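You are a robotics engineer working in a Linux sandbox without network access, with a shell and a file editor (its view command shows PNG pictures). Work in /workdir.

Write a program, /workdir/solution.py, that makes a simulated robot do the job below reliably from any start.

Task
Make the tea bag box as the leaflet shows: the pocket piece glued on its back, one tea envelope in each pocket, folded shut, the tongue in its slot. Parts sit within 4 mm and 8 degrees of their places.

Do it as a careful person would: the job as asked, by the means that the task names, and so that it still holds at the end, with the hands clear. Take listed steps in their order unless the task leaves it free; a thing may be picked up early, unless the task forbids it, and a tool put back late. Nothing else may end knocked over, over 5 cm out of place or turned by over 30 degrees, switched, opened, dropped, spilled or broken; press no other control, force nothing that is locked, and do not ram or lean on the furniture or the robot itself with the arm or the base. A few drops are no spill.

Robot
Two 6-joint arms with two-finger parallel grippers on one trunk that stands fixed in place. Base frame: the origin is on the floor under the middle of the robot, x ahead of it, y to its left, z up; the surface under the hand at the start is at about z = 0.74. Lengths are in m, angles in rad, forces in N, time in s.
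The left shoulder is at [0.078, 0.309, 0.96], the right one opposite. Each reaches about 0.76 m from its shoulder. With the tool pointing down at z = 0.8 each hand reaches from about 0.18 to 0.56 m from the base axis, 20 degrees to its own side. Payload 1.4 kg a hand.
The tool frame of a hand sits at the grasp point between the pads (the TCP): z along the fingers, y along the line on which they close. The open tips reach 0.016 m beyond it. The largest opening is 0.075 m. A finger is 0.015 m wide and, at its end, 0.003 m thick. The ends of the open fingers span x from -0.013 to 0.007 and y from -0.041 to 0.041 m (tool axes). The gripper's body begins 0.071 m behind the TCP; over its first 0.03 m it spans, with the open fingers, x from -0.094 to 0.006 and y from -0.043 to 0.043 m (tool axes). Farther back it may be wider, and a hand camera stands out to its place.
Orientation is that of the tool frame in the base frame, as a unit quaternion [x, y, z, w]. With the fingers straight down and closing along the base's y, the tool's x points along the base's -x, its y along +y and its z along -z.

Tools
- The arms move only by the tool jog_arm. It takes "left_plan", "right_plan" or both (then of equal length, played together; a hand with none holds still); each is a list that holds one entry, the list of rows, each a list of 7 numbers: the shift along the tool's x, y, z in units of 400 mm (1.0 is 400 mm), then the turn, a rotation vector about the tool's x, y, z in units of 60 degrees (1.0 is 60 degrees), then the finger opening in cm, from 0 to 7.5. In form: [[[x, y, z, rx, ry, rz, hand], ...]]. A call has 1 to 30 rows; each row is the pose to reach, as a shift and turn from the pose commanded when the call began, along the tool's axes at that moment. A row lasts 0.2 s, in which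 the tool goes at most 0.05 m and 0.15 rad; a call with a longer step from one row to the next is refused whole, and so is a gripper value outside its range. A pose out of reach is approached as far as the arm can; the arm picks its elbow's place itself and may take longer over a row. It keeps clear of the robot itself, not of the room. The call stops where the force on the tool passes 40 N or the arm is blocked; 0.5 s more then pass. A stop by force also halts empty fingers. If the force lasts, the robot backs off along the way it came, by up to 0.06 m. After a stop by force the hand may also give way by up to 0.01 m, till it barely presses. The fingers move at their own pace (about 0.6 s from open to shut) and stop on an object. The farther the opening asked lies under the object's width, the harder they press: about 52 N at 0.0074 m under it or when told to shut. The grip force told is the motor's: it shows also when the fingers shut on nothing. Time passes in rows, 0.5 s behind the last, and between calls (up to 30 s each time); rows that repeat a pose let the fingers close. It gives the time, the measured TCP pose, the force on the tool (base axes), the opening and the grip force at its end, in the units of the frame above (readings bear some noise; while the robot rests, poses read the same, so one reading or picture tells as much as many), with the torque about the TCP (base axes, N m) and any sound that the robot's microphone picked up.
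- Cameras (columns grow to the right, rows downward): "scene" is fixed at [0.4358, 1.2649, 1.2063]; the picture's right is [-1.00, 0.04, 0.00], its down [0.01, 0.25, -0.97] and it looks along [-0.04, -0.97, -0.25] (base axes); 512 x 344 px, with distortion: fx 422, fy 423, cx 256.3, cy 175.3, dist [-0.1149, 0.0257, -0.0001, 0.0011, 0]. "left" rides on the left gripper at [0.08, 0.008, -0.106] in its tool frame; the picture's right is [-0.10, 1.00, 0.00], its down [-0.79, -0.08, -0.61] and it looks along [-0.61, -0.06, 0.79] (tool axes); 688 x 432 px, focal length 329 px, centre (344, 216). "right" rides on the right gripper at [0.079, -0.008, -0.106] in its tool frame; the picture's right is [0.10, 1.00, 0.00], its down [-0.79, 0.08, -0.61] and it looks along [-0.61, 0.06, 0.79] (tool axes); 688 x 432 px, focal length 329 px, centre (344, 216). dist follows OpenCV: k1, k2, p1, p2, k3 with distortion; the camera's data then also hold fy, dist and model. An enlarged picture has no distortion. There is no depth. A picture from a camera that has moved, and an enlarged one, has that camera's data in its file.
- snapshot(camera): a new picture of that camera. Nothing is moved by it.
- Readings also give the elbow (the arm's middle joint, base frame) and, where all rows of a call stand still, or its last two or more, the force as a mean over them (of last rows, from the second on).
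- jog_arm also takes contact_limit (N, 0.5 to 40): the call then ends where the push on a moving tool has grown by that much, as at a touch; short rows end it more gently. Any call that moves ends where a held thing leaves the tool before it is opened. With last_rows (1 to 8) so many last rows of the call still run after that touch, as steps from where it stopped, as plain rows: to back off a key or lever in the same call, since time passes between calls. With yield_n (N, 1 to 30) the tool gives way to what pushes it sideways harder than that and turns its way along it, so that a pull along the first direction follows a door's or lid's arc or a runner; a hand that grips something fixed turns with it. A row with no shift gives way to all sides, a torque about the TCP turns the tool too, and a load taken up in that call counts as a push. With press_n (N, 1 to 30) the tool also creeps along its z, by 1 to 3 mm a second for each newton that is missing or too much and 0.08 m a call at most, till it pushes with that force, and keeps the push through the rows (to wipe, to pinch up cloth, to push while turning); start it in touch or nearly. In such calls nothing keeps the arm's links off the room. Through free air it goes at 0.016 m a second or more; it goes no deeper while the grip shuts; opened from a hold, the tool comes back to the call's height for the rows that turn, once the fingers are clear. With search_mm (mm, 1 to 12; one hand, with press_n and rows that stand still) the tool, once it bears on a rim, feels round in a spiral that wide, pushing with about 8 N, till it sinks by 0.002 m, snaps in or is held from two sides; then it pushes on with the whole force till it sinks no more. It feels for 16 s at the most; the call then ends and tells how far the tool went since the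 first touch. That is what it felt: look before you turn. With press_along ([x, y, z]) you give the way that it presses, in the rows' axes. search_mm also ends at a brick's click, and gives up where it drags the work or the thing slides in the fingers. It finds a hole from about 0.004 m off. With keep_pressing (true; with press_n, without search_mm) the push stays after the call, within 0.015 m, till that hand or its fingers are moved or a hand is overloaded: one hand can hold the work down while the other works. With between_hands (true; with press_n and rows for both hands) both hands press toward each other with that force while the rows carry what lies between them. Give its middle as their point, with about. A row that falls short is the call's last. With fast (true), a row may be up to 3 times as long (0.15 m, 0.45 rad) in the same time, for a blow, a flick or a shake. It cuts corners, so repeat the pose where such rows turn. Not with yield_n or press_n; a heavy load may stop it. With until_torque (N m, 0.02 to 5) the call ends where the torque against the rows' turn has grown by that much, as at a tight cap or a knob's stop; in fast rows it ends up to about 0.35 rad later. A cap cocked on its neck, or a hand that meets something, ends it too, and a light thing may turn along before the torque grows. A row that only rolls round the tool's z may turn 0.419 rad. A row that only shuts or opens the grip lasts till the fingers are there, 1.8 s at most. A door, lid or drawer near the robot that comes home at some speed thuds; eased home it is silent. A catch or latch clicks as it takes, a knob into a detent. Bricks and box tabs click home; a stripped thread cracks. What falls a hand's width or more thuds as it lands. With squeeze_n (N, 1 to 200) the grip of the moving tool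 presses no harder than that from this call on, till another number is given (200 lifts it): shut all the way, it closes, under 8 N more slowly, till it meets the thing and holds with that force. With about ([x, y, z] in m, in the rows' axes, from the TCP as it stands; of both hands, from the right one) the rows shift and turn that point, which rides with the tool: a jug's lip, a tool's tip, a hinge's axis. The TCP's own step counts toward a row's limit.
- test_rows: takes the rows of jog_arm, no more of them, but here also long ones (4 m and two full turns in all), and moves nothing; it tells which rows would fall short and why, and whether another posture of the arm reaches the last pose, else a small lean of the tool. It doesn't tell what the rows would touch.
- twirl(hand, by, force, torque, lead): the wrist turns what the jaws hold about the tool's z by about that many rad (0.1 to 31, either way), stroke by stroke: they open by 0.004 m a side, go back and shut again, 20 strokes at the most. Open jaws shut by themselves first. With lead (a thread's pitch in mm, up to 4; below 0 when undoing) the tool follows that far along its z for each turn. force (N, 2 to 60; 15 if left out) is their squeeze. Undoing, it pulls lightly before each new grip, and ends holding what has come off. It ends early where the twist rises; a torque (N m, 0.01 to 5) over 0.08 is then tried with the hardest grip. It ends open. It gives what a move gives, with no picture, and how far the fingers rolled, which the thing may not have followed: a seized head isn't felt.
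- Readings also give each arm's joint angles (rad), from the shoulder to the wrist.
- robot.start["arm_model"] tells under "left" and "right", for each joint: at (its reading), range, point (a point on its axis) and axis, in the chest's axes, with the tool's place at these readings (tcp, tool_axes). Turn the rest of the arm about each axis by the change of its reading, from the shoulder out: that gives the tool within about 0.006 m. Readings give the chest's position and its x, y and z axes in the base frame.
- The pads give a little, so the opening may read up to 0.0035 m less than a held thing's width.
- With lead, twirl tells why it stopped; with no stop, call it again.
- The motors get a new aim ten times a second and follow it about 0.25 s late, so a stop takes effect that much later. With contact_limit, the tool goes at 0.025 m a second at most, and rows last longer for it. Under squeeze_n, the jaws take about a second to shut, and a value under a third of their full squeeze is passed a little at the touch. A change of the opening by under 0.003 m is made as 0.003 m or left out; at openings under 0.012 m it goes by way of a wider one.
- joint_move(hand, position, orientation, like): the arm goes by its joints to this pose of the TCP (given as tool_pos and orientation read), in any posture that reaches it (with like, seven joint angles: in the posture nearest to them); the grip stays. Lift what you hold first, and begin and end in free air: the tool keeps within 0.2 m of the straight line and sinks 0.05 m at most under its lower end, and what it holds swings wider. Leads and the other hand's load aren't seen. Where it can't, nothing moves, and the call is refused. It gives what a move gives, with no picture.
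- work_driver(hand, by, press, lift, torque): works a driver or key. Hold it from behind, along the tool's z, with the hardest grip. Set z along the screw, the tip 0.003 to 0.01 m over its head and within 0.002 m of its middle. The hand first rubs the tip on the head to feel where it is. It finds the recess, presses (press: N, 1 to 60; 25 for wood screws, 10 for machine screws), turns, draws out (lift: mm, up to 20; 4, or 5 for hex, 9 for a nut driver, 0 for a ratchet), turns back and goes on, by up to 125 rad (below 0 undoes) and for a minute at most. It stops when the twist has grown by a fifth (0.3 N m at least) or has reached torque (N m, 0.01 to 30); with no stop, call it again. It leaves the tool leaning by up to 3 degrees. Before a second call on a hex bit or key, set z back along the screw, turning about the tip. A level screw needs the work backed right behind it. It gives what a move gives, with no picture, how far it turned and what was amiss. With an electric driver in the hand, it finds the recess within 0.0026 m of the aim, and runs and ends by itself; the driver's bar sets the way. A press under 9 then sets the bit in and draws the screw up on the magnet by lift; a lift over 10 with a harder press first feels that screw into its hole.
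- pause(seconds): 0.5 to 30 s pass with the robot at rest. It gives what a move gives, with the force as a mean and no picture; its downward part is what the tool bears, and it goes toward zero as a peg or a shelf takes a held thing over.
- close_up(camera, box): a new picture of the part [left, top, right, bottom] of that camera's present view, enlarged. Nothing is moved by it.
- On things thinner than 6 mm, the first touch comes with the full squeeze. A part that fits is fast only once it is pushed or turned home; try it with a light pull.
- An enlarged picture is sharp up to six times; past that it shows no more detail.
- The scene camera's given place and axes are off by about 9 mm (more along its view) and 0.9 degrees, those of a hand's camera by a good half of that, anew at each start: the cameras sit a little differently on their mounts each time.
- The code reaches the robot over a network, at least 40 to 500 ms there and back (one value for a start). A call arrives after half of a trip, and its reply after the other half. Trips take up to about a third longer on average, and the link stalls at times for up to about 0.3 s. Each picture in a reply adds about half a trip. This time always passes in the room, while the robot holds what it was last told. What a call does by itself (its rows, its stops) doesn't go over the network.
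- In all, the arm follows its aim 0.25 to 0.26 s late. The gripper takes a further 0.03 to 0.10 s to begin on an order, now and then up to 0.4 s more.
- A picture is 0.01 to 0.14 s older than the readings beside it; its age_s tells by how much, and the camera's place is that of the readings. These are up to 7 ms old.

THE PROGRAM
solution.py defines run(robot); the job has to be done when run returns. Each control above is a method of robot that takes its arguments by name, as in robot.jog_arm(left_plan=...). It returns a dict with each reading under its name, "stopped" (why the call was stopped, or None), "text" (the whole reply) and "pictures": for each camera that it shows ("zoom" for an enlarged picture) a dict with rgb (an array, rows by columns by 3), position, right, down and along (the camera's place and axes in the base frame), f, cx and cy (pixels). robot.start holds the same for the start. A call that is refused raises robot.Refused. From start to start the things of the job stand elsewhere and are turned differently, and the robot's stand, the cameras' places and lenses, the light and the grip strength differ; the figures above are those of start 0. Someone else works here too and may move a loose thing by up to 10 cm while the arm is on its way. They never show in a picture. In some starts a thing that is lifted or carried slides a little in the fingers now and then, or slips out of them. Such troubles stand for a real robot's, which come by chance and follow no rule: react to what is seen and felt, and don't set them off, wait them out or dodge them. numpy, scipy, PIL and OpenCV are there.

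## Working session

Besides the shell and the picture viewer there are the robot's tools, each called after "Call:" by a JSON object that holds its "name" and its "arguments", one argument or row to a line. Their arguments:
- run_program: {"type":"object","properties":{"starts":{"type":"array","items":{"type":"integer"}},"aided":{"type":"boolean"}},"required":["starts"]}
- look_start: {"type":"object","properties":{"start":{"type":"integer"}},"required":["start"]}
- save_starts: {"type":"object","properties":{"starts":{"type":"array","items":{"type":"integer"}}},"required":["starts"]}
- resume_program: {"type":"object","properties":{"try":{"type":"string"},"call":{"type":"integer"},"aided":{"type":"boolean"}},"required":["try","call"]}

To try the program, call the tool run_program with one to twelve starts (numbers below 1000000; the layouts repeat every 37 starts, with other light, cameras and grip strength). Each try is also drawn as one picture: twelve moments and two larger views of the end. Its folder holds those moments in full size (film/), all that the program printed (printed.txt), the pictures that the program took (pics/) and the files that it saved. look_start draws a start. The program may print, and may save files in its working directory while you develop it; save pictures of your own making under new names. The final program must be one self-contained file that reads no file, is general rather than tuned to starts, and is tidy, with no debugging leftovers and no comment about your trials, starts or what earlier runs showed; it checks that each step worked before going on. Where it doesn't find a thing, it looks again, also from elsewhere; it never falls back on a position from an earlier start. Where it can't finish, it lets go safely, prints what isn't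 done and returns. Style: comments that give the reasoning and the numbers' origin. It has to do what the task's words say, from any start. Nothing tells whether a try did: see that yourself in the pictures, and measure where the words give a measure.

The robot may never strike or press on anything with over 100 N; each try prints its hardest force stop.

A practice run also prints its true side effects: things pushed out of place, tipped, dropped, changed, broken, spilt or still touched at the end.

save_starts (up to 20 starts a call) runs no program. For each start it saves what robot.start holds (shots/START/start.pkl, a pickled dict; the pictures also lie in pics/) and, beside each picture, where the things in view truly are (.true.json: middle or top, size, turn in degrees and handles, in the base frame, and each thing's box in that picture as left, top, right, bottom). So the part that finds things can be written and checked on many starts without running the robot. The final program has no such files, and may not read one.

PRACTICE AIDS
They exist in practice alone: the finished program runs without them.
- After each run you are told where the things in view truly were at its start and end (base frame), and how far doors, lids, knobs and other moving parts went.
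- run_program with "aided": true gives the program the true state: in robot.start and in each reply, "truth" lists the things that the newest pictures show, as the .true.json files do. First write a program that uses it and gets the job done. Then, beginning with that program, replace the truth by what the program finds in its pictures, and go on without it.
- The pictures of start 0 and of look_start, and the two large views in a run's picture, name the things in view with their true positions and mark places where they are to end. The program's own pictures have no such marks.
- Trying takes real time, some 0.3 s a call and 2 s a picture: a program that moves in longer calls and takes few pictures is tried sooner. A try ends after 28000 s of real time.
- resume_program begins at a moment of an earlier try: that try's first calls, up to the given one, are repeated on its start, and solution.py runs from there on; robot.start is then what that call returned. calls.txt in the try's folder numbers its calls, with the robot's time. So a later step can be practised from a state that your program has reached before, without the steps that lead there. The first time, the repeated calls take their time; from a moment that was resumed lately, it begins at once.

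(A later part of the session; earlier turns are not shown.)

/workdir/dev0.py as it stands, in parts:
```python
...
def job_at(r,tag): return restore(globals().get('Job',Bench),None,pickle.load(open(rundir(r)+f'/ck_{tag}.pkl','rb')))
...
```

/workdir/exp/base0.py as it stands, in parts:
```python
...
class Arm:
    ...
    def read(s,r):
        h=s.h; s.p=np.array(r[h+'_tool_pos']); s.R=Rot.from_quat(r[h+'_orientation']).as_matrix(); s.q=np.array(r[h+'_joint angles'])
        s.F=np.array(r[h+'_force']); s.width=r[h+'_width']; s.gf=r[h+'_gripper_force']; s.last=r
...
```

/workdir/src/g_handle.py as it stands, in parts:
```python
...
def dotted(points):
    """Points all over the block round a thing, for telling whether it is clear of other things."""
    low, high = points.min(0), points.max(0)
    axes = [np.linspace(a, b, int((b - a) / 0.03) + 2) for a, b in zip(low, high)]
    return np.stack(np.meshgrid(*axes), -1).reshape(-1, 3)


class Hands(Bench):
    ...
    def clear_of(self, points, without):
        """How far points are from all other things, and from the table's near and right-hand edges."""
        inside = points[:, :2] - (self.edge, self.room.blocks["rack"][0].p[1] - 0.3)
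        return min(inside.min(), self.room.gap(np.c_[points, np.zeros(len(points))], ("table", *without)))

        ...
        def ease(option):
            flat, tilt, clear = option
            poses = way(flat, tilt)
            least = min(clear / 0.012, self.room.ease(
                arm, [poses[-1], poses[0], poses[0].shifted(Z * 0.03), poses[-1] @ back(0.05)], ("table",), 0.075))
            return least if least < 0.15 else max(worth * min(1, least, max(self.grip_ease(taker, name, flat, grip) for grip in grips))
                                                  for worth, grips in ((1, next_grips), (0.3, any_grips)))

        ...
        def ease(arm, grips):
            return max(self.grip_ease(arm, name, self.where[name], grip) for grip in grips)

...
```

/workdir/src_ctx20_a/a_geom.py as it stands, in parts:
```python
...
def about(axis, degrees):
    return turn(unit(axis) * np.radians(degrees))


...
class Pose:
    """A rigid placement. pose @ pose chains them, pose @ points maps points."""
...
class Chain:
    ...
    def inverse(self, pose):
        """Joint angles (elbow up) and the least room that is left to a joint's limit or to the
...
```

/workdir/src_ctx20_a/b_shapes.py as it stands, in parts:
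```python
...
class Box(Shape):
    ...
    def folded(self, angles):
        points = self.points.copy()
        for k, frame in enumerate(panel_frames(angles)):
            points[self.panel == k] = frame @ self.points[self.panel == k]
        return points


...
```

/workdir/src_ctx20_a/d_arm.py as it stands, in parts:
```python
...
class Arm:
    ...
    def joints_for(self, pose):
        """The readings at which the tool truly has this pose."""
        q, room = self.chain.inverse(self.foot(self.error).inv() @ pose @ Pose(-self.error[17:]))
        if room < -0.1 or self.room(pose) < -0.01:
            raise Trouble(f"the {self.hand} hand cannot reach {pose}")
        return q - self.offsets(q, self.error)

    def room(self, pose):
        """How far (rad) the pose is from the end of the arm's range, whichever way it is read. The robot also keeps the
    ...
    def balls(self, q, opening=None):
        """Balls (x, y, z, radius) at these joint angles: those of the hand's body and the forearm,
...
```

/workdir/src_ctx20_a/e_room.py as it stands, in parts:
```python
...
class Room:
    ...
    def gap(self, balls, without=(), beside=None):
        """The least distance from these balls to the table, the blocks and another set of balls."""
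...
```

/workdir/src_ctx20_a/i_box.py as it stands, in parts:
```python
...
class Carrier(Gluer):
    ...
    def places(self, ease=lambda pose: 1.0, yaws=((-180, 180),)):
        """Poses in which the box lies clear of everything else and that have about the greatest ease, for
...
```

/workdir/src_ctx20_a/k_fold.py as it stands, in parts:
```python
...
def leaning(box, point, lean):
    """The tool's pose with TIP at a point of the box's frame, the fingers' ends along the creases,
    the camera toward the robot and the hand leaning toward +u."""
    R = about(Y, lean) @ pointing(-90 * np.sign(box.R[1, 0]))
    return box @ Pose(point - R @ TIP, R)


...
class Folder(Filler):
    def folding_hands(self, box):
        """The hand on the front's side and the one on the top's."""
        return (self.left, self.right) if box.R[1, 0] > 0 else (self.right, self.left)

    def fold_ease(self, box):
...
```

View /tmp/m.png

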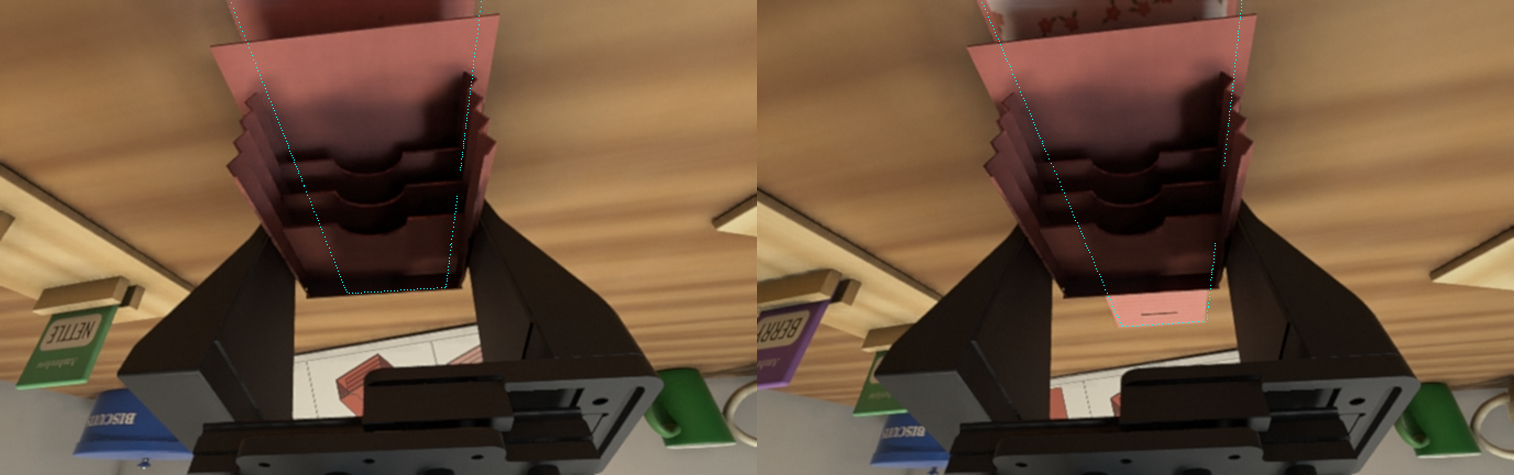

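```bash
cd /workdir && cat src/e_room.py | sed -n '1,131p' | grep -v "^$" | sed -n '/^def first_good/,/^class/p;/def ease/,/def way\|def travel/p' | head -70; cat src/i_box.py; sed -n '214,290p' runs/115_start72/out.txt | grep -v "shut on\|!!" | cut -c1-170 | head -48
```

```text
def first_good(options, ease, what):
    """The first option with an ease of 1, or else the best."""
    best = (0.15, None)
    for option in options:
        best = max(best, (ease(option), option), key=lambda entry: entry[0])
        if best[0] >= 1:
            break
    note("  ease", what, best[0])  # DEV
    if best[1] is None:
        raise Trouble(f"no room to {what}")
    return best[1]
def apart(balls, others):
    """The distances between two sets of balls (x, y, z, radius)."""
    return np.linalg.norm(balls[:, None, :3] - others[:, :3], axis=2) - others[:, 3] - balls[:, 3:]
class Room:
    def ease(self, arm, poses, near=(), opening=None, beside=None):
        """How comfortably the arm takes all these poses: 1 stands for 0.1 rad left in every joint
        and 15 mm round the hand, and below 0 a pose is out of reach or touches something. The
        fingers and their load may come close to the things named in near. If the box is among them, it is
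        left out altogether, so that places to which it is yet to be taken can be rated."""
        least = np.inf
        for pose in poses:
            least = min(least, arm.room(pose) / 0.1)
            if least <= 0:
                return least
        for pose in poses:
            body, fingers = arm.balls(arm.joints_for(pose), opening)
            least = min(least, self.gap(body, {"box"} & set(near), beside) / 0.015, self.gap(fingers, near, beside) / 0.015)
            if least <= 0:
                break
        return least
    def way(self, arm, pose):


# ------------------------------------------------------------------------------------------------
# Carrying the box by its pocket piece. No finger gets under a wing that lies flat, so each wing is
# first raised a little by tipping the box over that wing's crease. A crease keeps about 0.55 of
# what it is bent beyond 10 degrees.
# ------------------------------------------------------------------------------------------------
def tipped(pose, crease, degrees):
    """The box tipped over one of the back panel's two creases, which stays 1 mm over the table."""
    u, way = CREASES[crease]
    return pose.shifted(Z * 0.001) @ hinged(vec(u, 0, -CARD), way * degrees)


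class Carrier(Gluer):
    @property
    def middle(self):
        """The y halfway between the two boards."""
        return (self.room.blocks["glue board"][0].p[1] + self.room.blocks["rack"][0].p[1]) / 2

    def places(self, ease=lambda pose: 1.0, yaws=((-180, 180),)):
        """Poses in which the box lies clear of everything else and that have about the greatest ease, for
        some ranges of its heading. Each round of the search draws new poses round the best ones so far."""
        rng, footprint, everything = np.random.default_rng(1), dotted(BOX.folded(self.angles)), []

        def rated(draw):
            pose = Pose((*draw[:2], TABLE + CARD * MM), about(Z, draw[2]))
            clear = self.clear_of(pose @ footprint, ("box",)) / 0.012
            return min(clear, ease(pose), 1.5) if clear > 0 else clear - 10, draw, pose

        for low, high in yaws:
            low, high = (0.24, self.middle - 0.14, low), (0.5, self.middle + 0.14, high)
            found = [rated(draw) for draw in rng.uniform(low, high, (400, 3))]
            for spread in (1, 0.6, 0.35, 0.2):
                best = [draw for _, draw, _ in sorted(found, key=lambda entry: -entry[0])[:8]]
                found += [rated(draw) for draw in np.clip(rng.normal(best * 8, np.array((0.03, 0.03, 15)) * spread), low, high)]
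            everything += found
        everything.sort(key=lambda entry: -entry[0])
        note("  places", everything[0][0])  # DEV
        return [pose for value, _, pose in everything if value > max(0.15, 0.75 * min(everything[0][0], 1.3))]

    def holds(self, poses, among=None, least=0.7):
        """The pairs (hand, number of the grip) with which the box can be held in all of these poses."""
        def ease(arm, grip):
            return min(self.room.ease(arm, [p @ grip for p in poses[1:]], ("box", "table"), 0.075), self.grip_ease(arm, "box", poses[0], grip))

        among = among or [(hand, k) for hand in self.arms for k in range(len(TOP_GRIPS))]
        return [(hand, k) for hand, k in among if ease(self.arms[hand], TOP_GRIPS[k]) > least]

    def take_box_to(self, ways, regrip=True):
        """Take the box and stand it at the first pose of the first of these ways (lists of poses)
        that a hand can follow; if need be, it is put down and taken anew. Returns that way."""
        now = self.holds([self.where["box"]], least=0.8) or self.holds([self.where["box"]], least=0.2)
        if not now:
            raise Trouble("the box is out of reach")
        way, holds = next(((w, h) for w in ways for h in [self.holds(w, now)] if h), (None, None))
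        if way is None:
            later = list({hold for w in ways[:60] for hold in self.holds(w)})
            if not later or not regrip:
                raise Trouble("there is no place for the box")
            self.set_down(self.take_box_to([[p] for p in self.places() if self.holds([p], later, 1)], False)[0])
            return self.take_box_to(ways, False)
        arm, grip = self.arms[holds[0][0]], TOP_GRIPS[holds[0][1]]
        note("  box", holds, way[0])  # DEV
        self.park(self.room.other(arm))
        self.take(arm, "box", [grip])
        if self.angles[TOP] < 5:
            self.check_bond(arm)
        self.carry_box(way[0])
        return way

    def check_bond(self, arm):
        """When the piece is first lifted, the blank has to come up with it."""
        held, lying = self.held["box"][1], self.taken_from
        view = self.look(arm).without(PIECE, held @ PIECE.points, arm.mount())
        stays, comes = (locate([view], BLANK, "card", pose, UNMOVED)[1] for pose in (lying, arm.pose @ held))
        note("  bond", stays, comes)  # DEV
        if stays > max(comes + 0.1, 0.7):
            self.glued, self.dabbed, self.held["piece"] = False, {}, self.held.pop("box")
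            arm.load = held @ dotted(PIECE.points)
            self.put("box", lying)
            raise Trouble("the glue has not held")

    def carry_box(self, pose):
        arm = self.arms[self.held["box"][0]]
        self.room.travel(arm, self.tool_for("box", pose.shifted(Z * 0.02)), step=0.02)
        self.check_held("box")
        arm.creep(self.tool_for("box", pose.shifted(Z * 0.001)), step=0.01)

    def set_down(self, pose):
        arm = self.arms[self.held["box"][0]]
        self.let_go("box", pose)
        self.sight(self.look(arm), "box")

    def tip_box(self, pose, crease, degrees):
        arm = self.arms[self.held["box"][0]]
        path = [self.tool_for("box", tipped(pose, crease, a)) for a in np.linspace(0, degrees, 9)]
        arm.go(*path, step=0.008)
        note("  tipped", tr(*HING, "envelope"), arm.force)  # DEV
        self.robot.pause(seconds=2)
        arm.go(*path[::-1], step=0.008)
        self.angles[crease] = max(self.angles[crease], 0.55 * (degrees - 10))
        self.pictured.pop("box", None)

    def measure_creases(self, view, slack=5):
        pose, angles, share = locate_box([view], self.where["box"], self.angles, UNMOVED, slack)
        note("  creases", share, pose, angles, tr(*HING))  # DEV
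        if share < 0.5:
            raise Trouble("the box is not to be made out")
        self.angles = angles
        self.put("box", pose)
#627 t841   roof purple 0.0
#629 t845 box=[345. -24. 741.]/158.0/0 envelope=[337. -49. 746.]/157.0/2 envelope=[336. -45. 753.]/158.0/2 envelope=[337. -42. 761.]/158.0/6
#629 t845 DONE put the purple envelope in box=[345. -24. 741.]/158.0/0 piece=[346. -24. 759.]/158.0/0 envelope=[337. -49. 746.]/157.0/2 envelope=[336. -45. 753.]/158.0/2 
#629 t845 == checkpoint s7
#629 t845   places 0.2089
#629 t845   places 1.0
#629 t845   box [('right', 2)] ([291.3 -31.7 741.5] mm, [  0.    0.  -41.1] deg)
#630 t855   ease take the box 5.5365
#634 t859   sight box 0.9794 ([338.6 -19.  740.2] mm, [ 0.4  0.2 68.2] deg) [ 0.45 -0.07 -1.4 ]
#644 t868   sight box 0.8925 ([337.9 -18.2 740.9] mm, [ 0.5  0.2 68.3] deg) [-0.67 0.77 0.7 ]
#658 t891   held box 0.8352 ([18.2  0.2 18.1] mm, [  -0.2 -164.7   -0.3] deg) [0.31 0.21 0.32] [ 0.2 -0.01 0.09]
#661 t898   tipped box=[317. -50. 779.]/48.0/56 envelope=[323. -56. 774.]/48.0/56 envelope=[330. -60. 779.]/48.0/56 envelope=[335. -65. 784.]/48.0/54 bottom=55.1 top=12.7
#667 t909   sight box 0.9959 ([290.6 -32.  741.7] mm, [  0.1  -0.3 -40.8] deg) [-0.72 -0.32 0.19]
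#667 t909   places 0.0883
#667 t909 TROUBLE slide the envelopes home there is no place for the box box=[298. -37. 741.]/48.0/0 piece=[299. -37. 759.]/48.0/0 envelope=[306. -43. 745.]/48.0/0 envelo
#675 t930   ease look at the box 3.2674
#678 t935   folded 0.9763 ([290.6 -32.6 741.3] mm, [  0.1  -0.4 -41.1] deg) [26.85 0.04 14.21 2.24 -0.8 ] box=[298. -37. 741.]/48.0/0 bottom=26.1 top=12.7 flap=1.4 front=
#678 t935   folded 0.9811 ([290.6 -32.6 741. ] mm, [  0.   -0.5 -41.1] deg) [27.12 -0.44 19.49 8. -0.8 ] box=[298. -37. 741.]/48.0/0 bottom=26.1 top=12.7 flap=1.4 front=0
#678 t935   folded 0.9718 ([290.6 -32.7 741.1] mm, [  0.   -0.6 -41.1] deg) [26.8 -0.21 15.78 8. -0.8 ] box=[298. -37. 741.]/48.0/0 bottom=26.1 top=12.7 flap=1.4 front=0.
#680 t941   places 0.0883
#680 t941   places 1.0
#680 t941   box [('right', 5)] ([328.9 -13.1 741.5] mm, [  -0.    -0.  -109.3] deg)
#681 t951   ease take the box 1.137
#685 t958   sight box 0.9734 ([293.1 -33.8 741.3] mm, [  0.1  -0.4 -40.9] deg) [ 2.43 -1.19 0.2 ]
#694 t966   sight box 0.9793 ([291.6 -32.7 742. ] mm, [  0.3   0.2 -41. ] deg) [-1.49 1.18 0.71]
#705 t980   held box 0.9612 ([-17.2   0.2  18.5] mm, [-178.4    0.3  -23.1] deg) [-0.48 0.25 1.11] [ 0.18 0.28 -0.21]
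#708 t986   tipped box=[328. -38. 779.]/-20.0/55 envelope=[324. -47. 773.]/-20.0/55 envelope=[323. -54. 779.]/-20.0/55 envelope=[321. -61. 784.]/-20.0/55 bottom=55.3 top=
#714 t998   sight box 0.9399 ([328.9 -12.9 740.4] mm, [  -0.9   -0.5 -109.8] deg) [ 0.03 0.14 -1.14]
#714 t998   places 0.0883
#714 t998 TROUBLE slide the envelopes home there is no place for the box box=[338. -16. 741.]/-20.0/0 piece=[338. -17. 759.]/-21.0/0 envelope=[334. -25. 745.]/-21.0/0 env
#724 t1021   ease look at the box 3.2409
#727 t1026   folded 0.9393 ([330.4 -11.5 741.1] mm, [  -0.6   -0.5 -110.1] deg) [24.41 2.02 12.9 2.01 -0.8 ] box=[338. -16. 741.]/-20.0/0 bottom=26.1 front=0.4 top=12.5 f
#727 t1026   folded 0.9388 ([330.2 -11.7 741.4] mm, [  -0.4   -0.5 -109.9] deg) [24.05 2.27 12.87 2.24 -0.8 ] box=[338. -16. 741.]/-20.0/0 bottom=26.1 front=0.4 top=12.5 
#727 t1026   folded 0.9605 ([330.2 -11.7 741.4] mm, [  -0.2   -0.5 -109.9] deg) [24.03 2.53 12.67 2.41 -0.8 ] box=[338. -16. 741.]/-20.0/0 bottom=26.1 front=0.4 top=12.5 
#729 t1032   places 0.0883
#729 t1032   places 1.0
#729 t1032   box [('right', 5)] ([328.9 -13.1 741.5] mm, [  -0.    -0.  -109.3] deg)
#730 t1041   ease take the box 1.5304
#734 t1048   sight box 0.9173 ([329.7 -12.2 741.6] mm, [  -0.3   -0.1 -109.8] deg) [-0.51 -0.44 0.19]
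#744 t1057   sight box 0.8912 ([330.9 -13.3 741.9] mm, [  -0.2   -0.2 -109.9] deg) [ 1.14 -1.09 0.36]
#754 t1068   held box 0.8872 ([-17.7   0.2  19.4] mm, [178.9  -0.3  20.1] deg) [-0.6 0.16 2.09] [-0.06 2.16 -0.18]
#757 t1075   tipped box=[328. -39. 781.]/-20.0/59 envelope=[325. -47. 775.]/-20.0/59 envelope=[324. -55. 779.]/-20.0/59 envelope=[321. -62. 784.]/-20.0/59 bottom=58.5 top
#764 t1087   sight box 0.9262 ([329.9 -10.5 742.1] mm, [  -0.4    0.1 -109.3] deg) [1.07 2.52 0.63]
#764 t1087   places 0.2012
#764 t1087   places 1.0
#764 t1087   box [('left', 0), ('left', 2), ('left', 6), ('right', 1), ('right', 3), ('right', 5), ('right', 7)] ([334.9 -39.7 741.5] mm, [  0.    0.  -47.6] deg)
#765 t1101   ease take the box 5.1667
#769 t1108   sight box 0.9872 ([329.7  -9.9 742.4] mm, [  -0.2   -0.5 -109.4] deg) [-0.27 0.68 0.25]
```

```bash
cd /workdir && cat src/k_fold.py
```

```text
# ------------------------------------------------------------------------------------------------
# Steps 6 to 9: folding. The box lies across the robot, and each hand works on the wing on its own
# side with the tips of its shut fingers, leaning outward so that the two hands keep apart.
# ------------------------------------------------------------------------------------------------
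ASIDE = Pose(vec(-11, 0, 0))        # the fingers keep to the far half of the tongue, so that the near half is seen
SPRUNG = 54         # degrees; where a crease comes to rest after it has been folded square
STRIP = -38         # u of the bare strip of the piece's plate, where a fingertip holds the box down


def leaning(box, point, lean):
    """The tool's pose with TIP at a point of the box's frame, the fingers' ends along the creases,
    the camera toward the robot and the hand leaning toward +u."""
    R = about(Y, lean) @ pointing(-90 * np.sign(box.R[1, 0]))
    return box @ Pose(point - R @ TIP, R)


def resting(box, u, w, lean):
    """The same with the lower edge of the fingers' ends at u and w."""
    return leaning(box, vec(u, 0, w) - about(Y, lean) @ vec(3 * np.sign(lean), 0, 0), lean)


def pushing(box, angles, crease, distance, lean, gap=0.0):
    """The same with the fingers' ends (6 mm thick together) on the outside of the front or the flap,
    at a distance from its crease. While the panel is less steep than the fingers' flank (which
    tapers by 14 degrees), its far edge lies on the flank instead."""
    (u, way), end = CREASES[crease], FRONT_END if crease == FRONT else CREASES[TONGUE][0]
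    R = about(Y, -way * max(angles[crease - 1] + angles[crease], 104 - abs(lean)))
    offset = vec(u + way * distance - end, 0, -gap - 3 * abs(R[:, 2] @ about(Y, lean)[:, 0]))
    return leaning(box, panel_frames(angles)[crease + 1] @ vec(end, 0, -CARD) + R @ offset, lean)


def between(*stations, step=10):
    """Angles on the way through these, at most step degrees apart."""
    way = [np.array(stations[0], float)]
    for station in stations[1:]:
        way += list(np.linspace(way[-1], station, int(np.abs(way[-1] - station).max() / step) + 2)[1:])
    return way


class Folder(Filler):
    def folding_hands(self, box):
        """The hand on the front's side and the one on the top's."""
        return (self.left, self.right) if box.R[1, 0] > 0 else (self.right, self.left)

    def fold_ease(self, box):
        front, top = self.folding_hands(box)
        poses = {front: ((202, 25, 45), (160, 15, 45), (100, 95, 45), (75, 60, 45), (28, 38, 48)),
                 top: ((-160, 55, -50), (-116, 10, -50), (-116, 10, 25), (-104, 2, 22), (-100, 45, 22), (STRIP, 0, -35),
                       (-50, 70, -45), (-25, 50, -26), (-20, 38, 3), (-60, 75, 0))}
        # The more the elbow is stretched, the more the joints' friction makes the hand jerk up and down.
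        elbow = top.chain.inverse(leaning(box, vec(-20, 0, 38), 3))[0][2]
        return min(1.5 * elbow - 0.15, *(self.room.ease(
            arm, [leaning(box, vec(u, 0, w), lean) for u, w, lean in poses[arm]], ("box", "table"), 0.0) for arm in poses))

    def seat_envelopes(self):
        """Tipped steeply over its bottom crease, the box lets the envelopes slide home. Their tails are then
        at u = -24.5, so none of their colours may show on the bare strip behind that."""
        folding = self.places(self.fold_ease, [(55, 125), (-125, -55)])
        pose = self.take_box_to([[p, tipped(p, BOTTOM, 30), tipped(p, BOTTOM, 57)] for p in folding + self.places()])[0]
        self.tip_box(pose, BOTTOM, 57)
        self.set_down(pose)
        view = self.place_for_folding()
        for name, (_, floor) in zip(ORDER, LEDGES):
            shares = [sample(view.mask(name), view.pixels(self.where["box"] @ np.array([vec(u, v, floor + 2.5) for v in range(-20, 21, 2)])), 0).mean() for u in range(-22, -36, -2)]; note("  tail", name, np.array(shares), tr("box", "envelope"))  # DEV
            behind = self.where["box"] @ np.array([vec(-31, v, floor + 2.5) for v in range(-20, 21, 2)])
            if sample(view.mask(name), view.pixels(behind), 0).mean() > 0.4:
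                raise Trouble(f"the {name} envelope has not slid home")

    def place_for_folding(self):
        """See to it that the box lies well for both hands, and take a picture of it from over the strip. Once the
        front has been folded it stands over the piece, by which the box would be carried."""
        if self.angles[FRONT] < 25 and self.fold_ease(self.where["box"]) < 0.7:
            folding = self.places(self.fold_ease, [(55, 125), (-125, -55)])
            if not folding or self.fold_ease(self.where["box"]) < 0.5 * self.fold_ease(folding[0]):
                self.set_down(self.take_box_to([[p] for p in folding])[0])
        arm, holder = self.folding_hands(self.where["box"])
        holder.opening = arm.opening = 0
        self.park(arm)
        self.room.travel(holder, leaning(self.where["box"], vec(STRIP - 10, 0, 75), -35))
        view = self.look(holder)
        self.sight(view, "box")
        self.measure_creases(view, (5, 5, 1, 1, 1))     # little of the top wing shows from here
        return view

    def find_folded(self, arm):
        """After trouble in folding, each wing may be anywhere between raised and folded, so the fit is begun from
        several states of either. False if the box is not where it was."""
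        view = self.close_look(arm, "box")
        for wing in (BOTTOM, TOP, BOTTOM):
            guesses = [np.r_[self.angles[:wing], pair, self.angles[wing + 2:]] for pair in ((20, 2), (50, 8), (50, 50), (90, 90))]
            pose, angles, share = max((locate_box([view], self.where["box"], guess, (0.01, 0.01, 0.001, 0.005, 0.005, 0.1), (10, 10, 10, 10, 2))
                                       for guess in guesses), key=lambda entry: entry[2])
            note("  folded", share, pose, angles, tr(*HING))  # DEV
            if share > 0.6:
                self.angles = angles
                self.put("box", pose)
        return share > 0.7

    def hold_down(self, arm, u, w, lean, force):
        """Set the shut fingertips on a level part of the box and press."""
        pose = resting(self.where["box"], u, w, lean)
        arm.creep(pose.shifted(Z * 0.004), step=0.012)
        arm.settle()
        if not arm.press(force, 0.012):
            raise Trouble("the fingertips have not met the box")
        note("  holding", arm.hand, (arm.pose.p - pose.p) @ self.where["box"].R / MM, arm.force)  # DEV

    def sweep(self, arm, crease, *stations):
        """Push a wing through these stations: the angles of its two creases, the fingertips' distance
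        from the outer one, and the hand's lean. A wing that has been folded before starts further on."""
        least = (*stations[0][:2], -np.inf, -np.inf)
        for *pair, distance, lean in between(*np.maximum(stations, least)):
            angles = self.angles.copy()
            angles[crease - 1:crease + 1] = pair
            arm.creep(pushing(self.where["box"], angles, crease, distance, lean), step=0.012)
            if DEBUG: self.robot.snapshot(camera=arm.hand); note(np.array(pair), distance, tr(*HING), arm.force)  # DEV

    def fold_front(self):
        """One hand holds the box down. The other comes under the front and pushes the bottom up until
        it meets the piece; it slides down the upright front, folds that over and stays on it. The fingers' edge would
        catch in the slot, 60 mm from the crease, so they are below that by the time their tips touch."""
        arm, holder = self.folding_hands(self.where["box"])
        if self.angles[TOP] > 25:       # the wing stands over the strip: it is pushed aside from within
            holder.creep(*(leaning(self.where["box"], vec(u, 0, w), lean) for u, w, lean in ((-25, 80, -30), (-25, 42, -30), (STRIP, 38, -35))), step=0.012)
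            self.angles[TOP] = min(self.angles[TOP], 36)
        self.hold_down(holder, STRIP, 0.8, -35, 3)
        self.measure_creases(self.look(holder), 1)
        box, (bottom, front) = self.where["box"], self.angles[:2]
        distance = 52 if front < 25 else 20
        # A low wing rides up the fingers' flank; their tips are well under it, and 8 mm over the table at 12 degrees.
        first, early = (70, min(5, bottom - 12)) if bottom + front < 45 else (distance, 12)
        start = pushing(box, self.angles - early * np.eye(5)[BOTTOM], FRONT, first, 45)
        self.room.travel(arm, start.shifted(box.R @ vec(42, 0, 10)))
        arm.creep(start, step=0.02)
        self.sweep(arm, FRONT, (bottom - early, front, first, 45), (max(bottom, 48), 5, distance, 45), (90, 8, distance, 45),
                   (90, 12, 20, 45), (90, 58, 20, 45), (90, 78, 20, 48))
        self.hold_down(arm, 28, 38, 48, 4)
        self.angles[:2] = 90, 90
        holder.go(holder.goal @ back(0.07), step=0.01)
        self.measure_creases(self.look(holder), (6, 6, 2, 2, 1))
        if self.angles[BOTTOM] < 83:
            raise Trouble("the bottom has not come up square")

    def fork(self, lean, gap, top=None):
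        """The fingers on either side of the tongue, their ends short of its crease by gap; with top, the
        wing is taken to have that angle."""
        angles = self.angles if top is None else (0, 0, top, 0, 0)
        crease = panel_frames(angles)[FLAP + 1] @ vec(CREASES[TONGUE][0], 0, -CARD / 2)
        return leaning(self.where["box"], crease, lean) @ back(gap * MM)

    def measure_wing(self, arm):
        """From the inner side the tongue stands out against the table. It is small, so it is measured
        in a close-up, starting from several angles."""
        arm.opening = 2
        arm.go(self.fork(15, 45), step=0.015)
        view, box = self.look(arm), self.where["box"]
        zoom = self.enlarge(view, box @ panel_frames(self.angles)[FLAP + 1] @ np.array([vec(-118, v, 0) for v in (-19, 19)]))
        fits = [locate_box([view, zoom], box, np.r_[self.angles[:TONGUE], guess], UNMOVED, (1, 1, 4, 2, 15)) for guess in (5, 50, 90)]
        box, angles, share = max(fits, key=lambda entry: entry[2])
        note("  wing", *[x for f in fits for x in (np.round(f[1][2:]), f[2])], tr(*HING))  # DEV
        if share < 0.5:
            raise Trouble("the tongue is not to be made out")
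        self.angles = np.minimum(angles, 100)       # beyond that the tongue is lost against the flap
        self.put("box", box)

    def crease_tongue(self, arm):
        """It is taken between the fingertips and turned up; then the outer finger wipes it over and presses
        it down to about 160 degrees, from where it springs back to a right angle."""
        def wipe(u, w, lean):
            """The outer finger's inner edge at w, and at u from the crease of the flat flap."""
            return leaning(self.where["box"], vec(CREASES[TONGUE][0] + u, 0, w) + about(Y, lean) @ vec(6, 0, 0), lean)

        def st(tag): note(tag, tr(*HING), arm.force, ((self.where["box"].inv() @ arm.pose @ TIP) / MM + (116, 0, 0)))  # DEV
        lean = max(-50, self.angles[TOP:].sum() - 90)
        arm.opening = 1.6
        arm.go(self.fork(lean, 40), step=0.015)
        arm.creep(self.fork(lean, 14), step=0.015)
        arm.settle()
        self.measure_creases(self.look(arm), 2)
        arm.creep(self.fork(lean, 1.5), step=0.005)
        arm.fingers(0.3, squeeze_n=200)
        arm.creep(self.fork(22, 1.5), step=0.02)
        # The inner finger feels for the flap on the table, and then keeps just clear of it.
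        arm.fingers(1.2)
        arm.creep(wipe(-3.5, 8, 15))
        arm.settle()
        if not arm.press(2, 0.012):
            raise Trouble("the fingertips have not met the flap")
        w = 2 + (self.where["box"].inv() @ arm.pose @ TIP - about(Y, 15) @ vec(6, 0, 0))[2] / MM
        if DEBUG: self.robot.snapshot(camera=arm.hand); st(w)  # DEV
        arm.trim = np.zeros(6)
        arm.creep(wipe(-2, w, 15), wipe(5.5, w, 15), step=0.003)
        arm.settle()
        if DEBUG: self.robot.snapshot(camera=arm.hand); st("over")  # DEV
        arm.creep(wipe(5.5, w, 6), step=0.006)
        arm.settle()
        arm.press(4, 0.008)
        if DEBUG: self.robot.snapshot(camera=arm.hand); st("pressed")  # DEV
        arm.trim = np.zeros(6)
        arm.go(wipe(-4, w + 4, 10), wipe(-6, 25, 12), step=0.005)
        self.angles[TOP:] = 5, 0, 90

    def raise_wing(self, arm):
        """By the tongue, so far that it stays at about 13 degrees. The crease's friction keeps the tongue on
        the side it came from, so it is turned to a right angle again as the wing goes back."""
        arm.creep(self.fork(8, 16), step=0.015)
        arm.settle()
        arm.creep(self.fork(8, 2.5))
        arm.fingers(0, squeeze_n=8)
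        arm.creep(self.fork(13, 2.5, 15), self.fork(22, 2.5, 38), self.fork(18, 2.5, 15), step=0.01)
        arm.fingers(1.6)
        arm.go(self.fork(18, 15, 15), step=0.008)
        self.angles[TOP:TONGUE] = 13, 1

    def bend_tongue(self):
        """The tongue goes into its slot only if it stays at about a right angle, and the wing has to
        stand so high that a finger gets under it."""
        arm = self.folding_hands(self.where["box"])[1]
        for _ in range(8):
            self.measure_wing(arm)
            if self.angles[TONGUE] > 75 and self.angles[TOP] > 9:
                return
            with contextlib.suppress(Trouble):      # the tongue may slip out of the fingers
                (self.raise_wing if self.angles[TONGUE] > 75 else self.crease_tongue)(arm)
        raise Trouble("the tongue does not stay bent")

    def sight_slot(self, view, spread):
        slot = self.slot
        sights = [(view, shape, colour, lambda x, shape=shape, camera=view.camera: (slot.nudged(x) @ shape.points, camera))
                  for shape, colour in ((SLIT, "dark"), (OVAL, "white"))]
        x, shares = fit(sights, spread, ROUGH)
        note("  slot", shares, x[:3] @ slot.R / MM, np.degrees(x[5]))  # DEV
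        if shares.max() < 0.5:
            raise Trouble("the slot is not to be made out")
        self.slot = slot.nudged(x)

    def feel_front(self):
        box = self.where["box"]
        arm = self.folding_hands(box)[1]
        self.slot = Pose(box @ vec(-15.5, 0, 37.5), about(Z, box.yaw))
        arm.opening = 0
        arm.go(leaning(box, vec(-60, 0, 75), 0), step=0.015)
        arm.creep(resting(self.slot, -12, 12, 0), step=0.03)
        self.sight_slot(self.look(arm), (0.01, 0.01, 0.002, 1e-4, 1e-4, 0.03))
        arm.creep(resting(self.slot, -12, 3, 0))
        arm.settle()
        if not arm.press(2, 0.012):
            raise Trouble("the fingertips have not met the box")
        note("  front at", self.slot.inv() @ arm.pose @ TIP / MM, arm.force)  # DEV
        self.slot = self.slot.shifted(Z * (arm.pose @ TIP - self.slot.p)[2])
        arm.go(resting(self.slot, -12, 15, 0))

    def fold_top(self):
        box = self.where["box"]
        holder, arm = self.folding_hands(box)
        arm.opening = 0
        arm.go(leaning(box, vec(-50, 0, 85), -10), leaning(box, vec(-140, 0, 50), -45), step=0.015)
        self.measure_creases(self.look(arm), (1, 1, 5, 5, 2))
        box, (top, flap) = self.where["box"], self.angles[TOP:TONGUE]
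        start = pushing(box, self.angles, FLAP, 21.5, -45)
        start = start.shifted(Z * max(0, TABLE + 0.003 - (start @ TIP)[2]))
        arm.creep(start.shifted(box.R @ vec(-15, 0, 0)), step=0.012)
        arm.settle()
        arm.creep(start)
        self.sweep(arm, FLAP, (top + 5, flap + 1, 21.5, -45), (30, 5, 21.5, -45), (90, 6, 21.5, -45), (93, 15, 21.5, -45), (92, 60, 21.5, -26))

    def slot_gap(self, view):
        """How much of the slot's width (mm) shows black ahead of the tongue."""
        bare = copy.copy(view)
        bare.hidden = view.hidden.copy()
        bare.hide(self.slot @ (np.array([(u, v, w) for u in (-9, 7) for v in (-14, 14) for w in (1, 4)]) * MM))
        self.sight_slot(bare, (0.003, 0.003, 0.0002, 1e-4, 1e-4, 0.01))
        side, across = np.sign((self.slot.inv() @ view.camera.p)[1]), np.arange(-3, 5, 0.1)
        grid = self.slot @ (np.array([[(u, side * v, 0) for u in across] for v in np.arange(2, 16, 0.5)]) * MM)
        zoom = self.enlarge(view, grid.reshape(-1, 3))
        red = sample(cv2.GaussianBlur(zoom.rgb[..., 0].astype(np.float32), (0, 0), 1.5), zoom.pixels(grid), 255)
        black, profile = np.percentile(red, 1), red[:10].mean(0)
        note("   profile", black, np.round(profile[::4]))  # DEV
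        return 0.1 * np.sum(profile < black + 0.3 * (np.median(profile[across > 3]) - black))

    def flap_edge(self, view, w):
        """The u (mm) of the tongue's root, by the flap's print. The fingers press at w, 19 mm from the flap's crease."""
        guess = Pose(vec(-3, 0, 1.5 * w - 1.2), turn(Y * (2.5 - w) / 19))
        pose, share = locate([view], PRINT, "white", self.slot @ guess, (0.004, 0.001, 0.002, 0.01, 0.1, 0.02))
        return (self.slot.inv() @ pose.p)[0] / MM if share > 0.5 else 0.0

    def tuck(self):
        """With the fingers 14 mm apart, the rear one presses the flap down and carries it along by friction, and
        the front one is hooked over the tongue. The tongue leaves 2.5 mm of the slot's width free: what shows
        of that tells where its tip is. False if it does not find the slot."""
        arm = self.folding_hands(self.slot)[1]

        def hook(u, w, lean=3):
            """The rear finger's inner edge at u and w."""
            return leaning(self.slot, vec(u, 0, w) + about(Y, lean) @ vec(7, 0, 0), lean) @ ASIDE

        def step(u, w):
            """Returns the u and w that the finger has got to, the gap and the u of the tongue's root."""
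            arm.creep(hook(u, w), step=0.004)
            arm.settle(0.001, 2)
            view = self.look(arm)
            gap, at = self.slot_gap(view), (self.slot.inv() @ arm.pose @ TIP - about(Y, 3) @ vec(7, 0, 0)) / MM
            note("  tuck", u, w, at, "gap", gap, "root", self.flap_edge(view, at[2]), tr(*HING), arm.force)  # DEV
            return at[0], at[2], gap, self.flap_edge(view, at[2])

        def find_slot():
            """The tip is lined up at w = 9, just above the front. At 5.4 it is 2 mm deep in the slot, or it bears on
            the near rim and drops in as it is moved on. From the far rim it is lifted, since dragging it back would
            open the tongue. Returns the finger's u at which the tongue's root is over the slot."""
            u = -12.0
            for _ in range(12):
                at, w, gap, root = step(u, 9)
                if 0.25 < gap < 2.5:
                    u = at + gap - (0.3 if root > -3 else 1)        # a tongue that slants forward needs more room
                    for widest in (2.3, 2.3, 3, 3, 3):
                        at, w, gap, root = step(u, 5.4)
                        if arm.clicks > clicks or w < 6.1 and 0.25 < gap < widest:
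                            return at + np.clip(-1 - root, 0, 3)
                        if gap < 0.25:
                            break
                        u = at + gap - 1
                    arm.trim = np.zeros(6)
                    arm.creep(hook(at, 10))
                u = at + (gap - 1.2 if gap > 0.25 else -1.8)
                if u > 2:       # the finger would run off the flap
                    break

        # The flap is pushed as far as it goes at first, so it is kept high: the tip would drag on the far rim.
        arm.opening, clicks = 1.4, arm.clicks
        arm.creep(hook(-11, 11.5, -26), hook(-10, 11, -12), hook(-10.5, 11, 0), hook(-12, 10.5), step=0.004)
        u = find_slot()
        # The flap is taken down, and forward until the tongue stands upright, but no farther than to the click.
        for du, w in () if u is None else ((0, 5.2), (0.5, 4.4), (1, 3.4), (2.5, 3.4), (4, 3.2), (5.5, 3), (7, 3)):
            if arm.clicks > clicks:
                break
            arm.creep(hook(u + du, w))
            if 1: self.robot.snapshot(camera=arm.hand); note("  home", du, w, self.slot.inv() @ arm.pose @ TIP / MM, tr(*HING))  # DEV
        if u is not None:
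            arm.press(4 if arm.clicks > clicks else 10, 0.006)
        arm.go(arm.goal.shifted(Z * 0.04), step=0.005)
        return u is not None

    def is_shut(self, arm):
        """Whether the flap stays down over the slot's edge, by its white print."""
        view = self.look(arm)
        share = max(locate([view], PRINT, "white", self.slot @ Pose(vec(u, 0, 1.5)), (0.004, 0.004, 0.001, 0.01, 0.01, 0.04))[1]
                    for u in (-12, -6, 0, 6, 12))       # the light box follows the fingers a little as they let go
        note("  shut", 0.0, share, arm.clicks, tr(*HING))  # DEV
        return share > 0.5

    def shut(self):
        if min(self.angles[:TONGUE]) > 80:      # the creases spring back unless the tongue holds them
            return
        self.place_for_folding()
        holder, arm = self.folding_hands(self.where["box"])
        self.fold_front()
        ck(self, "front")  # DEV
        self.bend_tongue()
        ck(self, "bent")  # DEV
        self.feel_front()
        for _ in range(3):
            self.fold_top()
            ck(self, "over")  # DEV
            if self.tuck() and self.is_shut(arm):
                self.angles = SHUT.copy()
                self.put("box", self.where["box"])
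                holder.go(holder.goal.shifted(Z * 0.012), holder.goal.shifted(Z * 0.012) @ back(0.06), step=0.006)
                if self.is_shut(arm):
                    return
                break
            self.angles[TOP:TONGUE] = SPRUNG
        raise Trouble("the tongue has not caught in its slot")
```

```bash
cd /workdir && grep -n "places" runs/106_start35/out.txt runs/106_start72/out.txt | head; grep -h "places" runs/115_*/out.txt runs/106_*/out.txt | awk '{print $4}' | sort -n | head -40 | tr '\n' ' '; cat > t128.py <<'EOF'
exec(open('dev0.py').read())
job=job_at('115_start72','s7')
print('edge',job.edge,'middle',job.middle)
for k,(p,h) in job.room.blocks.items(): print(k,p,h/MM)
for a in job.arms.values(): print(np.degrees(a.error[:6]),a.error[6:9]/MM)
fp=dotted(BOX.folded(job.angles))
def detail(box):
    front, top = job.folding_hands(box)
    poses = {front: ((202, 25, 45), (160, 15, 45), (100, 95, 45), (75, 60, 45), (28, 38, 48)),
                 top: ((-160, 55, -50), (-116, 10, -50), (-116, 10, 25), (-104, 2, 22), (-100, 45, 22), (STRIP, 0, -35),
                       (-50, 70, -45), (-25, 50, -26), (-20, 38, 3), (-60, 75, 0))}
    print(box,'clear',job.clear_of(box@fp,('box',))/MM,'elbow',top.chain.inverse(leaning(box, vec(-20, 0, 38), 3))[0][2])
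    for arm in poses:
        print('  ',arm.hand,np.array([arm.room(leaning(box,vec(u,0,w),l))*10 for u,w,l in poses[arm]]),np.array([job.room.ease(arm,[leaning(box,vec(u,0,w),l)],('box','table'),0.0) for u,w,l in poses[arm]]))
import time
for yaws in ([(55,125)],[(-125,-55)],[(30,150)],[(-150,-30)]):
    t=time.time(); P=job.places(job.fold_ease,yaws); print(time.time()-t)
    if P: detail(P[0])
co=job.clear_of; job.clear_of=lambda *a:1
for yaws in ([(55,125)],[(-125,-55)]):
    P=job.places(job.fold_ease,yaws); job.clear_of=co
    if P: detail(P[0])
    job.clear_of=lambda *a:1
EOF
python3 t128.py
```

```text
runs/106_start35/out.txt:130:#407 t594   places 1.5
runs/106_start35/out.txt:236:#752 t1078   places 0.2374
runs/106_start35/out.txt:237:#752 t1078   places 1.0
runs/106_start35/out.txt:246:#785 t1134   places 0.2374
runs/106_start35/out.txt:261:#820 t1198   places 0.2374
0.0255 0.0883 0.0883 0.0883 0.0883 0.0883 0.0883 0.0883 0.0883 0.0883 0.2012 0.2089 0.2374 0.2374 0.2374 0.2778 0.3944 0.3944 0.4274 0.4274 0.8108 0.8769 0.8806 0.9719 1.0 1.0 1.0 1.0 1.0 1.0 1.0 1.0 1.0 1.0 1.0 1.0 1.0 1.0 1.0 1.0 edge 0.14200000000000004 middle -0.025283849499444733
plate ([-70.   0. 785.] mm, [0. 0. 0.] deg) [230. 450.  85.]
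left side ([600.  579.6 750. ] mm, [0. 0. 0.] deg) [400.   220.36  50.  ]
leaflet ([684.6 -95.3 812.6] mm, [ 0. 25.  0.] deg) [150. 250. 150.]
holder ([395.3 229.1 765. ] mm, [ 0.   0.  -0.1] deg) [22. 22. 25.]
glue board ([310.3 229.3 744. ] mm, [ 0.   0.  -0.1] deg) [150.  60.   4.]
rack ([ 320.2 -279.8  744. ] mm, [0.  0.  8.1] deg) [150.  60.   4.]
bars -90 ([ 231.1 -292.5  753. ] mm, [0.  0.  8.1] deg) [10. 36. 13.]
bars 0 ([ 320.2 -279.8  753. ] mm, [0.  0.  8.1] deg) [10. 36. 13.]
bars 90 ([ 409.3 -267.2  753. ] mm, [0.  0.  8.1] deg) [10. 36. 13.]
far side ([772.6  50.  800. ] mm, [0. 0. 0.] deg) [227.38 750.   100.  ]
bottle ([390.4 227.5 830.7] mm, [  0.1   0.  -11.9] deg) [15. 15. 38.]
box ([347.5   4.5 758.6] mm, [-0.   0.5 68.3] deg) [148.45  40.    18.66]
[ 0.27  0.66  1.44 -0.97  1.09 -5.21] [-6.    0.63 -0.32]
[ 0.01 -0.16  0.36  1.85 -1.6   2.34] [ 5.98 -0.9   0.47]
  places 0.1824
3.675947904586792
([325.6 -28.5 741.5] mm, [  0.    0.  101.5] deg) clear 19.778244475048446 elbow 1.6196200268146723
   left [5.26 5.3  6.41 6.55 7.28] [0.19 0.18 1.89 2.13 2.47]
   right [ 6.82  6.64  6.63  6.99  5.66  9.32  7.49 10.19  7.05  6.68] [2.57 0.31 4.32 4.01 5.05 2.81 4.87 5.41 4.59 6.31]
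  places 0.0021
2.3856284618377686
  places 0.2408
3.3046090602874756
([316.  -84.  741.5] mm, [ 0.   0.  98.7] deg) clear 10.6995133402531 elbow 1.8620114807140145
   left [5.32 5.75 7.25 7.58 8.55] [0.38 0.33 3.14 1.98 2.17]
   right [5.8  6.91 8.04 8.38 6.92 9.05 7.44 9.6  8.1  7.44] [2.21 0.24 1.14 1.72 3.55 2.31 4.94 4.51 3.91 5.61]
  places 0.013
2.312443971633911
  places 0.2718
([280.2   4.7 741.5] mm, [ 0.   0.  91.7] deg) clear 0.025500176207841202 elbow 1.6989240377692711
   left [6.76 6.2  6.47 6.21 6.4 ] [0.27 0.27 1.05 0.89 0.66]
   right [6.57 6.2  5.97 6.46 5.09 7.43 6.74 8.94 7.26 7.19] [1.4  1.31 0.97 0.97 1.69 1.12 1.77 1.82 1.72 3.71]
  places 0.5309
([ 323.7 -100.5  741.5] mm, [  0.   0. -81.] deg) clear -1.4265099242621229 elbow 1.014513354563345
   right [5.19 6.89 6.43 7.54 6.92] [1.21 0.53 5.27 3.86 2.64]
   left [5.77 6.66 1.7  2.25 0.97 9.86 8.98 9.77 3.66 4.84] [1.25 1.69 1.7  2.25 0.97 2.75 2.92 3.56 3.66 4.84]
```

```bash
cd /workdir && sed -n '/^class Room/,/def ease/p' src/e_room.py; sed -n '/def way/,$p' src/e_room.py; cat > t129.py <<'EOF'
exec(open('dev0.py').read())
from scipy.optimize import differential_evolution
job=job_at('115_start72','s7'); job.angles[:]=(26,0,13,2,0)
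fp=dotted(BOX.folded(job.angles))
def P(d): return Pose((d[0],d[1],TABLE+CARD*MM),about(Z,d[2]))
def val(d):
    c=job.clear_of(P(d)@fp,('box',))/0.012
    return -(min(c,job.fold_ease(P(d))) if c>0 else c-10)
def detail(box):
    front, top = job.folding_hands(box)
    poses = {front: ((202, 25, 45), (160, 15, 45)), top: ((-160, 55, -50), (-116, 10, -50), (-116, 10, 25),(-100,45,22),(-20,38,3))}
    print(box,'clear',job.clear_of(box@fp,('box',))/MM)
    B=job.room.blocks
    for arm in poses:
        for u,w,l in poses[arm]:
            body,fing=arm.balls(arm.joints_for(leaning(box,vec(u,0,w),l)),0.0); o=[]
            for k in list(B)+['table']:
                for nm,b in(('body',body),('fing',fing)):
                    if k=='box' or (k=='table' and nm=='fing'): continue
                    g=job.room.gap(b,tuple(n for n in list(B)+['table'] if n!=k))
                    if g<0.015: o.append((k,nm,round(g/MM,1)))
            print('  ',arm.hand,(u,w,l),o)
for lo,hi in((30,150),(-150,-30)):
    r=differential_evolution(val,[(0.2,0.5),(-0.2,0.15),(lo,hi)],seed=1,maxiter=25,popsize=15,polish=False); print(r.fun); detail(P(r.x))
EOF
python3 t129.py
```

```text
class Room:
    def __init__(self, arms):
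        self.arms = arms
        # The plate that the arms stand on, as the cameras show it.
        self.blocks = {"plate": block(Pose(), [(-0.3, -0.45, 0.7), (0.16, 0.45, 0.87)])}

    def gap(self, balls, without=(), beside=None):
        """The least distance from these balls to the table, the blocks and another set of balls."""
        gaps = [] if "table" in without else [balls[:, 2] - TABLE - balls[:, 3]]
        for name, (pose, half) in self.blocks.items():
            if name not in without:
                out = np.abs(pose.inv() @ balls[:, :3]) - half
                gaps.append(np.linalg.norm(np.maximum(out, 0), axis=1) + np.minimum(out.max(1), 0) - balls[:, 3])
        return min(np.min(gaps), np.inf if beside is None else apart(balls, beside).min())

    def other(self, arm):
        return self.arms["left" if arm.hand == "right" else "right"]

    def beside(self, arm):
        """The other arm with 35 mm added all round, for poses in which the hands need not be close."""
        return self.other(arm).bulk() + vec(0, 0, 0, 35)

    def ease(self, arm, poses, near=(), opening=None, beside=None):
    def way(self, arm, pose):
        """Joint readings by which the arm gets to a pose. At either end it rises as far as it must to keep clear of
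        the room, and swings outward to keep clear of the other arm: the robot may refuse to bring them within 60 mm."""
        beside, ends = self.other(arm).bulk(), (arm.joints_for(arm.goal), arm.joints_for(pose))
        opening, outward = max(arm.width, arm.opening / 100), np.eye(6)[0] * np.sign(arm.chain.base[1]) * arm.chain.signs[0]

        def gaps(q):
            """20 mm is ample for both."""
            balls = np.concatenate(arm.balls(q, opening))
            return np.array([self.gap(balls), 0.02 + (apart(balls, beside).min() - 0.07) / 2])

        def raised(q, height):
            """Straight up, and as far back toward the arm's base as its reach asks for."""
            at = arm.tool(q)
            for back in (0, 0.03, 0.06, 0.1, 0.15, 0.2):
                above = at.shifted(Z * height + unit((arm.chain.base - at.p) * (1, 1, 0)) * back)
                if arm.room(above) > 0.02:
                    return arm.joints_for(above)
            return np.clip(q - np.array([0, 3, 0, 0, 0, 0]) * height, *arm.chain.limits.T)

        def exits(q):
            """(cost, stations) for the ways of leaving an end."""
            for height in (0, 0.03, 0.07, 0.12, 0.18):
                stations = [q, raised(q, height)] if height else [q]
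                yield height, stations
                yield height + 0.1, stations + [stations[-1] + 0.35 * outward]

        if gaps(ends[1])[1] < min(0.008, gaps(ends[0])[1]):
            raise Trouble(f"the other arm is in the {arm.hand} hand's way")
        wanted, best = np.minimum(0.02, np.minimum(*map(gaps, ends)) - (0.002, 0.001)), (-np.inf, None)
        for _, way in sorted(((a + b, out + home[::-1]) for a, out in exits(ends[0]) for b, home in exits(ends[1])), key=lambda entry: entry[0]):
            spare = np.inf
            for q in (a + (b - a) * s for a, b in zip(way, way[1:]) for s in np.linspace(0, 1, int(np.abs(b - a).max() / 0.06) + 3)):
                # Away from the ends a full 20 mm is asked for, since things may not be quite where they seem.
                away = min(np.linalg.norm(arm.chain.forward(q).p - arm.chain.forward(end).p) for end in ends)
                spare = min(spare, *(gaps(q) - np.minimum(0.02, wanted + (max(0, away - 0.02) / 4, 0))))
                if spare < best[0] + 0.001:
                    break
            else:
                best = (spare, way)
            if best[0] >= 0:
                break
        if best[0] < -0.012:
            raise Trouble(f"no clear way for the {arm.hand} hand")
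        return best[1][1:]

    def give_way(self, arm):
        """Move 30 mm straight away from the other arm, but not downward."""
        own, other = arm.bulk(), self.other(arm).bulk()
        i, j = np.unravel_index(apart(own, other).argmin(), (len(own), len(other)))
        away = arm.goal.shifted(0.03 * unit(np.maximum((own[i] - other[j])[:3], (-1, -1, 0))))
        return self.ease(arm, [away]) > 0 and arm.go(away)

    def travel(self, arm, pose, step=0.035):
        """Take the arm by its joints to a pose."""
        for _ in range(4):
            way, arm.trim = self.way(arm, pose), np.zeros(6)
            if arm.through(way, step):
                arm.goal = pose
                return
            if not (arm.refused and self.give_way(arm)):
                break
        raise Trouble(f"the {arm.hand} hand was stopped on its way")
-0.24195833068822634
([315.4 -77.9 741.5] mm, [ 0.   0.  99.1] deg) clear 17.061387907879894
   left (202, 25, 45) [('plate', 'body', np.float64(4.0)), ('bottle', 'body', np.float64(8.5))]
   left (160, 15, 45) [('plate', 'body', np.float64(10.7)), ('bottle', 'body', np.float64(3.6))]
   right (-160, 55, -50) []
   right (-116, 10, -50) [('rack', 'fing', np.float64(6.9)), ('bars 0', 'fing', np.float64(11.1)), ('bars 90', 'body', np.float64(3.6)), ('bars 90', 'fing', np.float64(6.5))]
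   right (-116, 10, 25) []
   right (-100, 45, 22) []
   right (-20, 38, 3) []
-0.22291381811637886
([331.5 -48.6 741.5] mm, [  0.    0.  -75.2] deg) clear 2.8199540224519426
   right (202, 25, 45) [('leaflet', 'body', np.float64(14.1)), ('bars 90', 'fing', np.float64(7.7)), ('far side', 'body', np.float64(9.6))]
   right (160, 15, 45) [('rack', 'fing', np.float64(8.7)), ('bars 90', 'fing', np.float64(6.6))]
   left (-160, 55, -50) [('plate', 'body', np.float64(3.3)), ('bottle', 'body', np.float64(12.3))]
   left (-116, 10, -50) [('plate', 'body', np.float64(14.1)), ('bottle', 'body', np.float64(3.8))]
   left (-116, 10, 25) []
   left (-100, 45, 22) []
   left (-20, 38, 3) []
```

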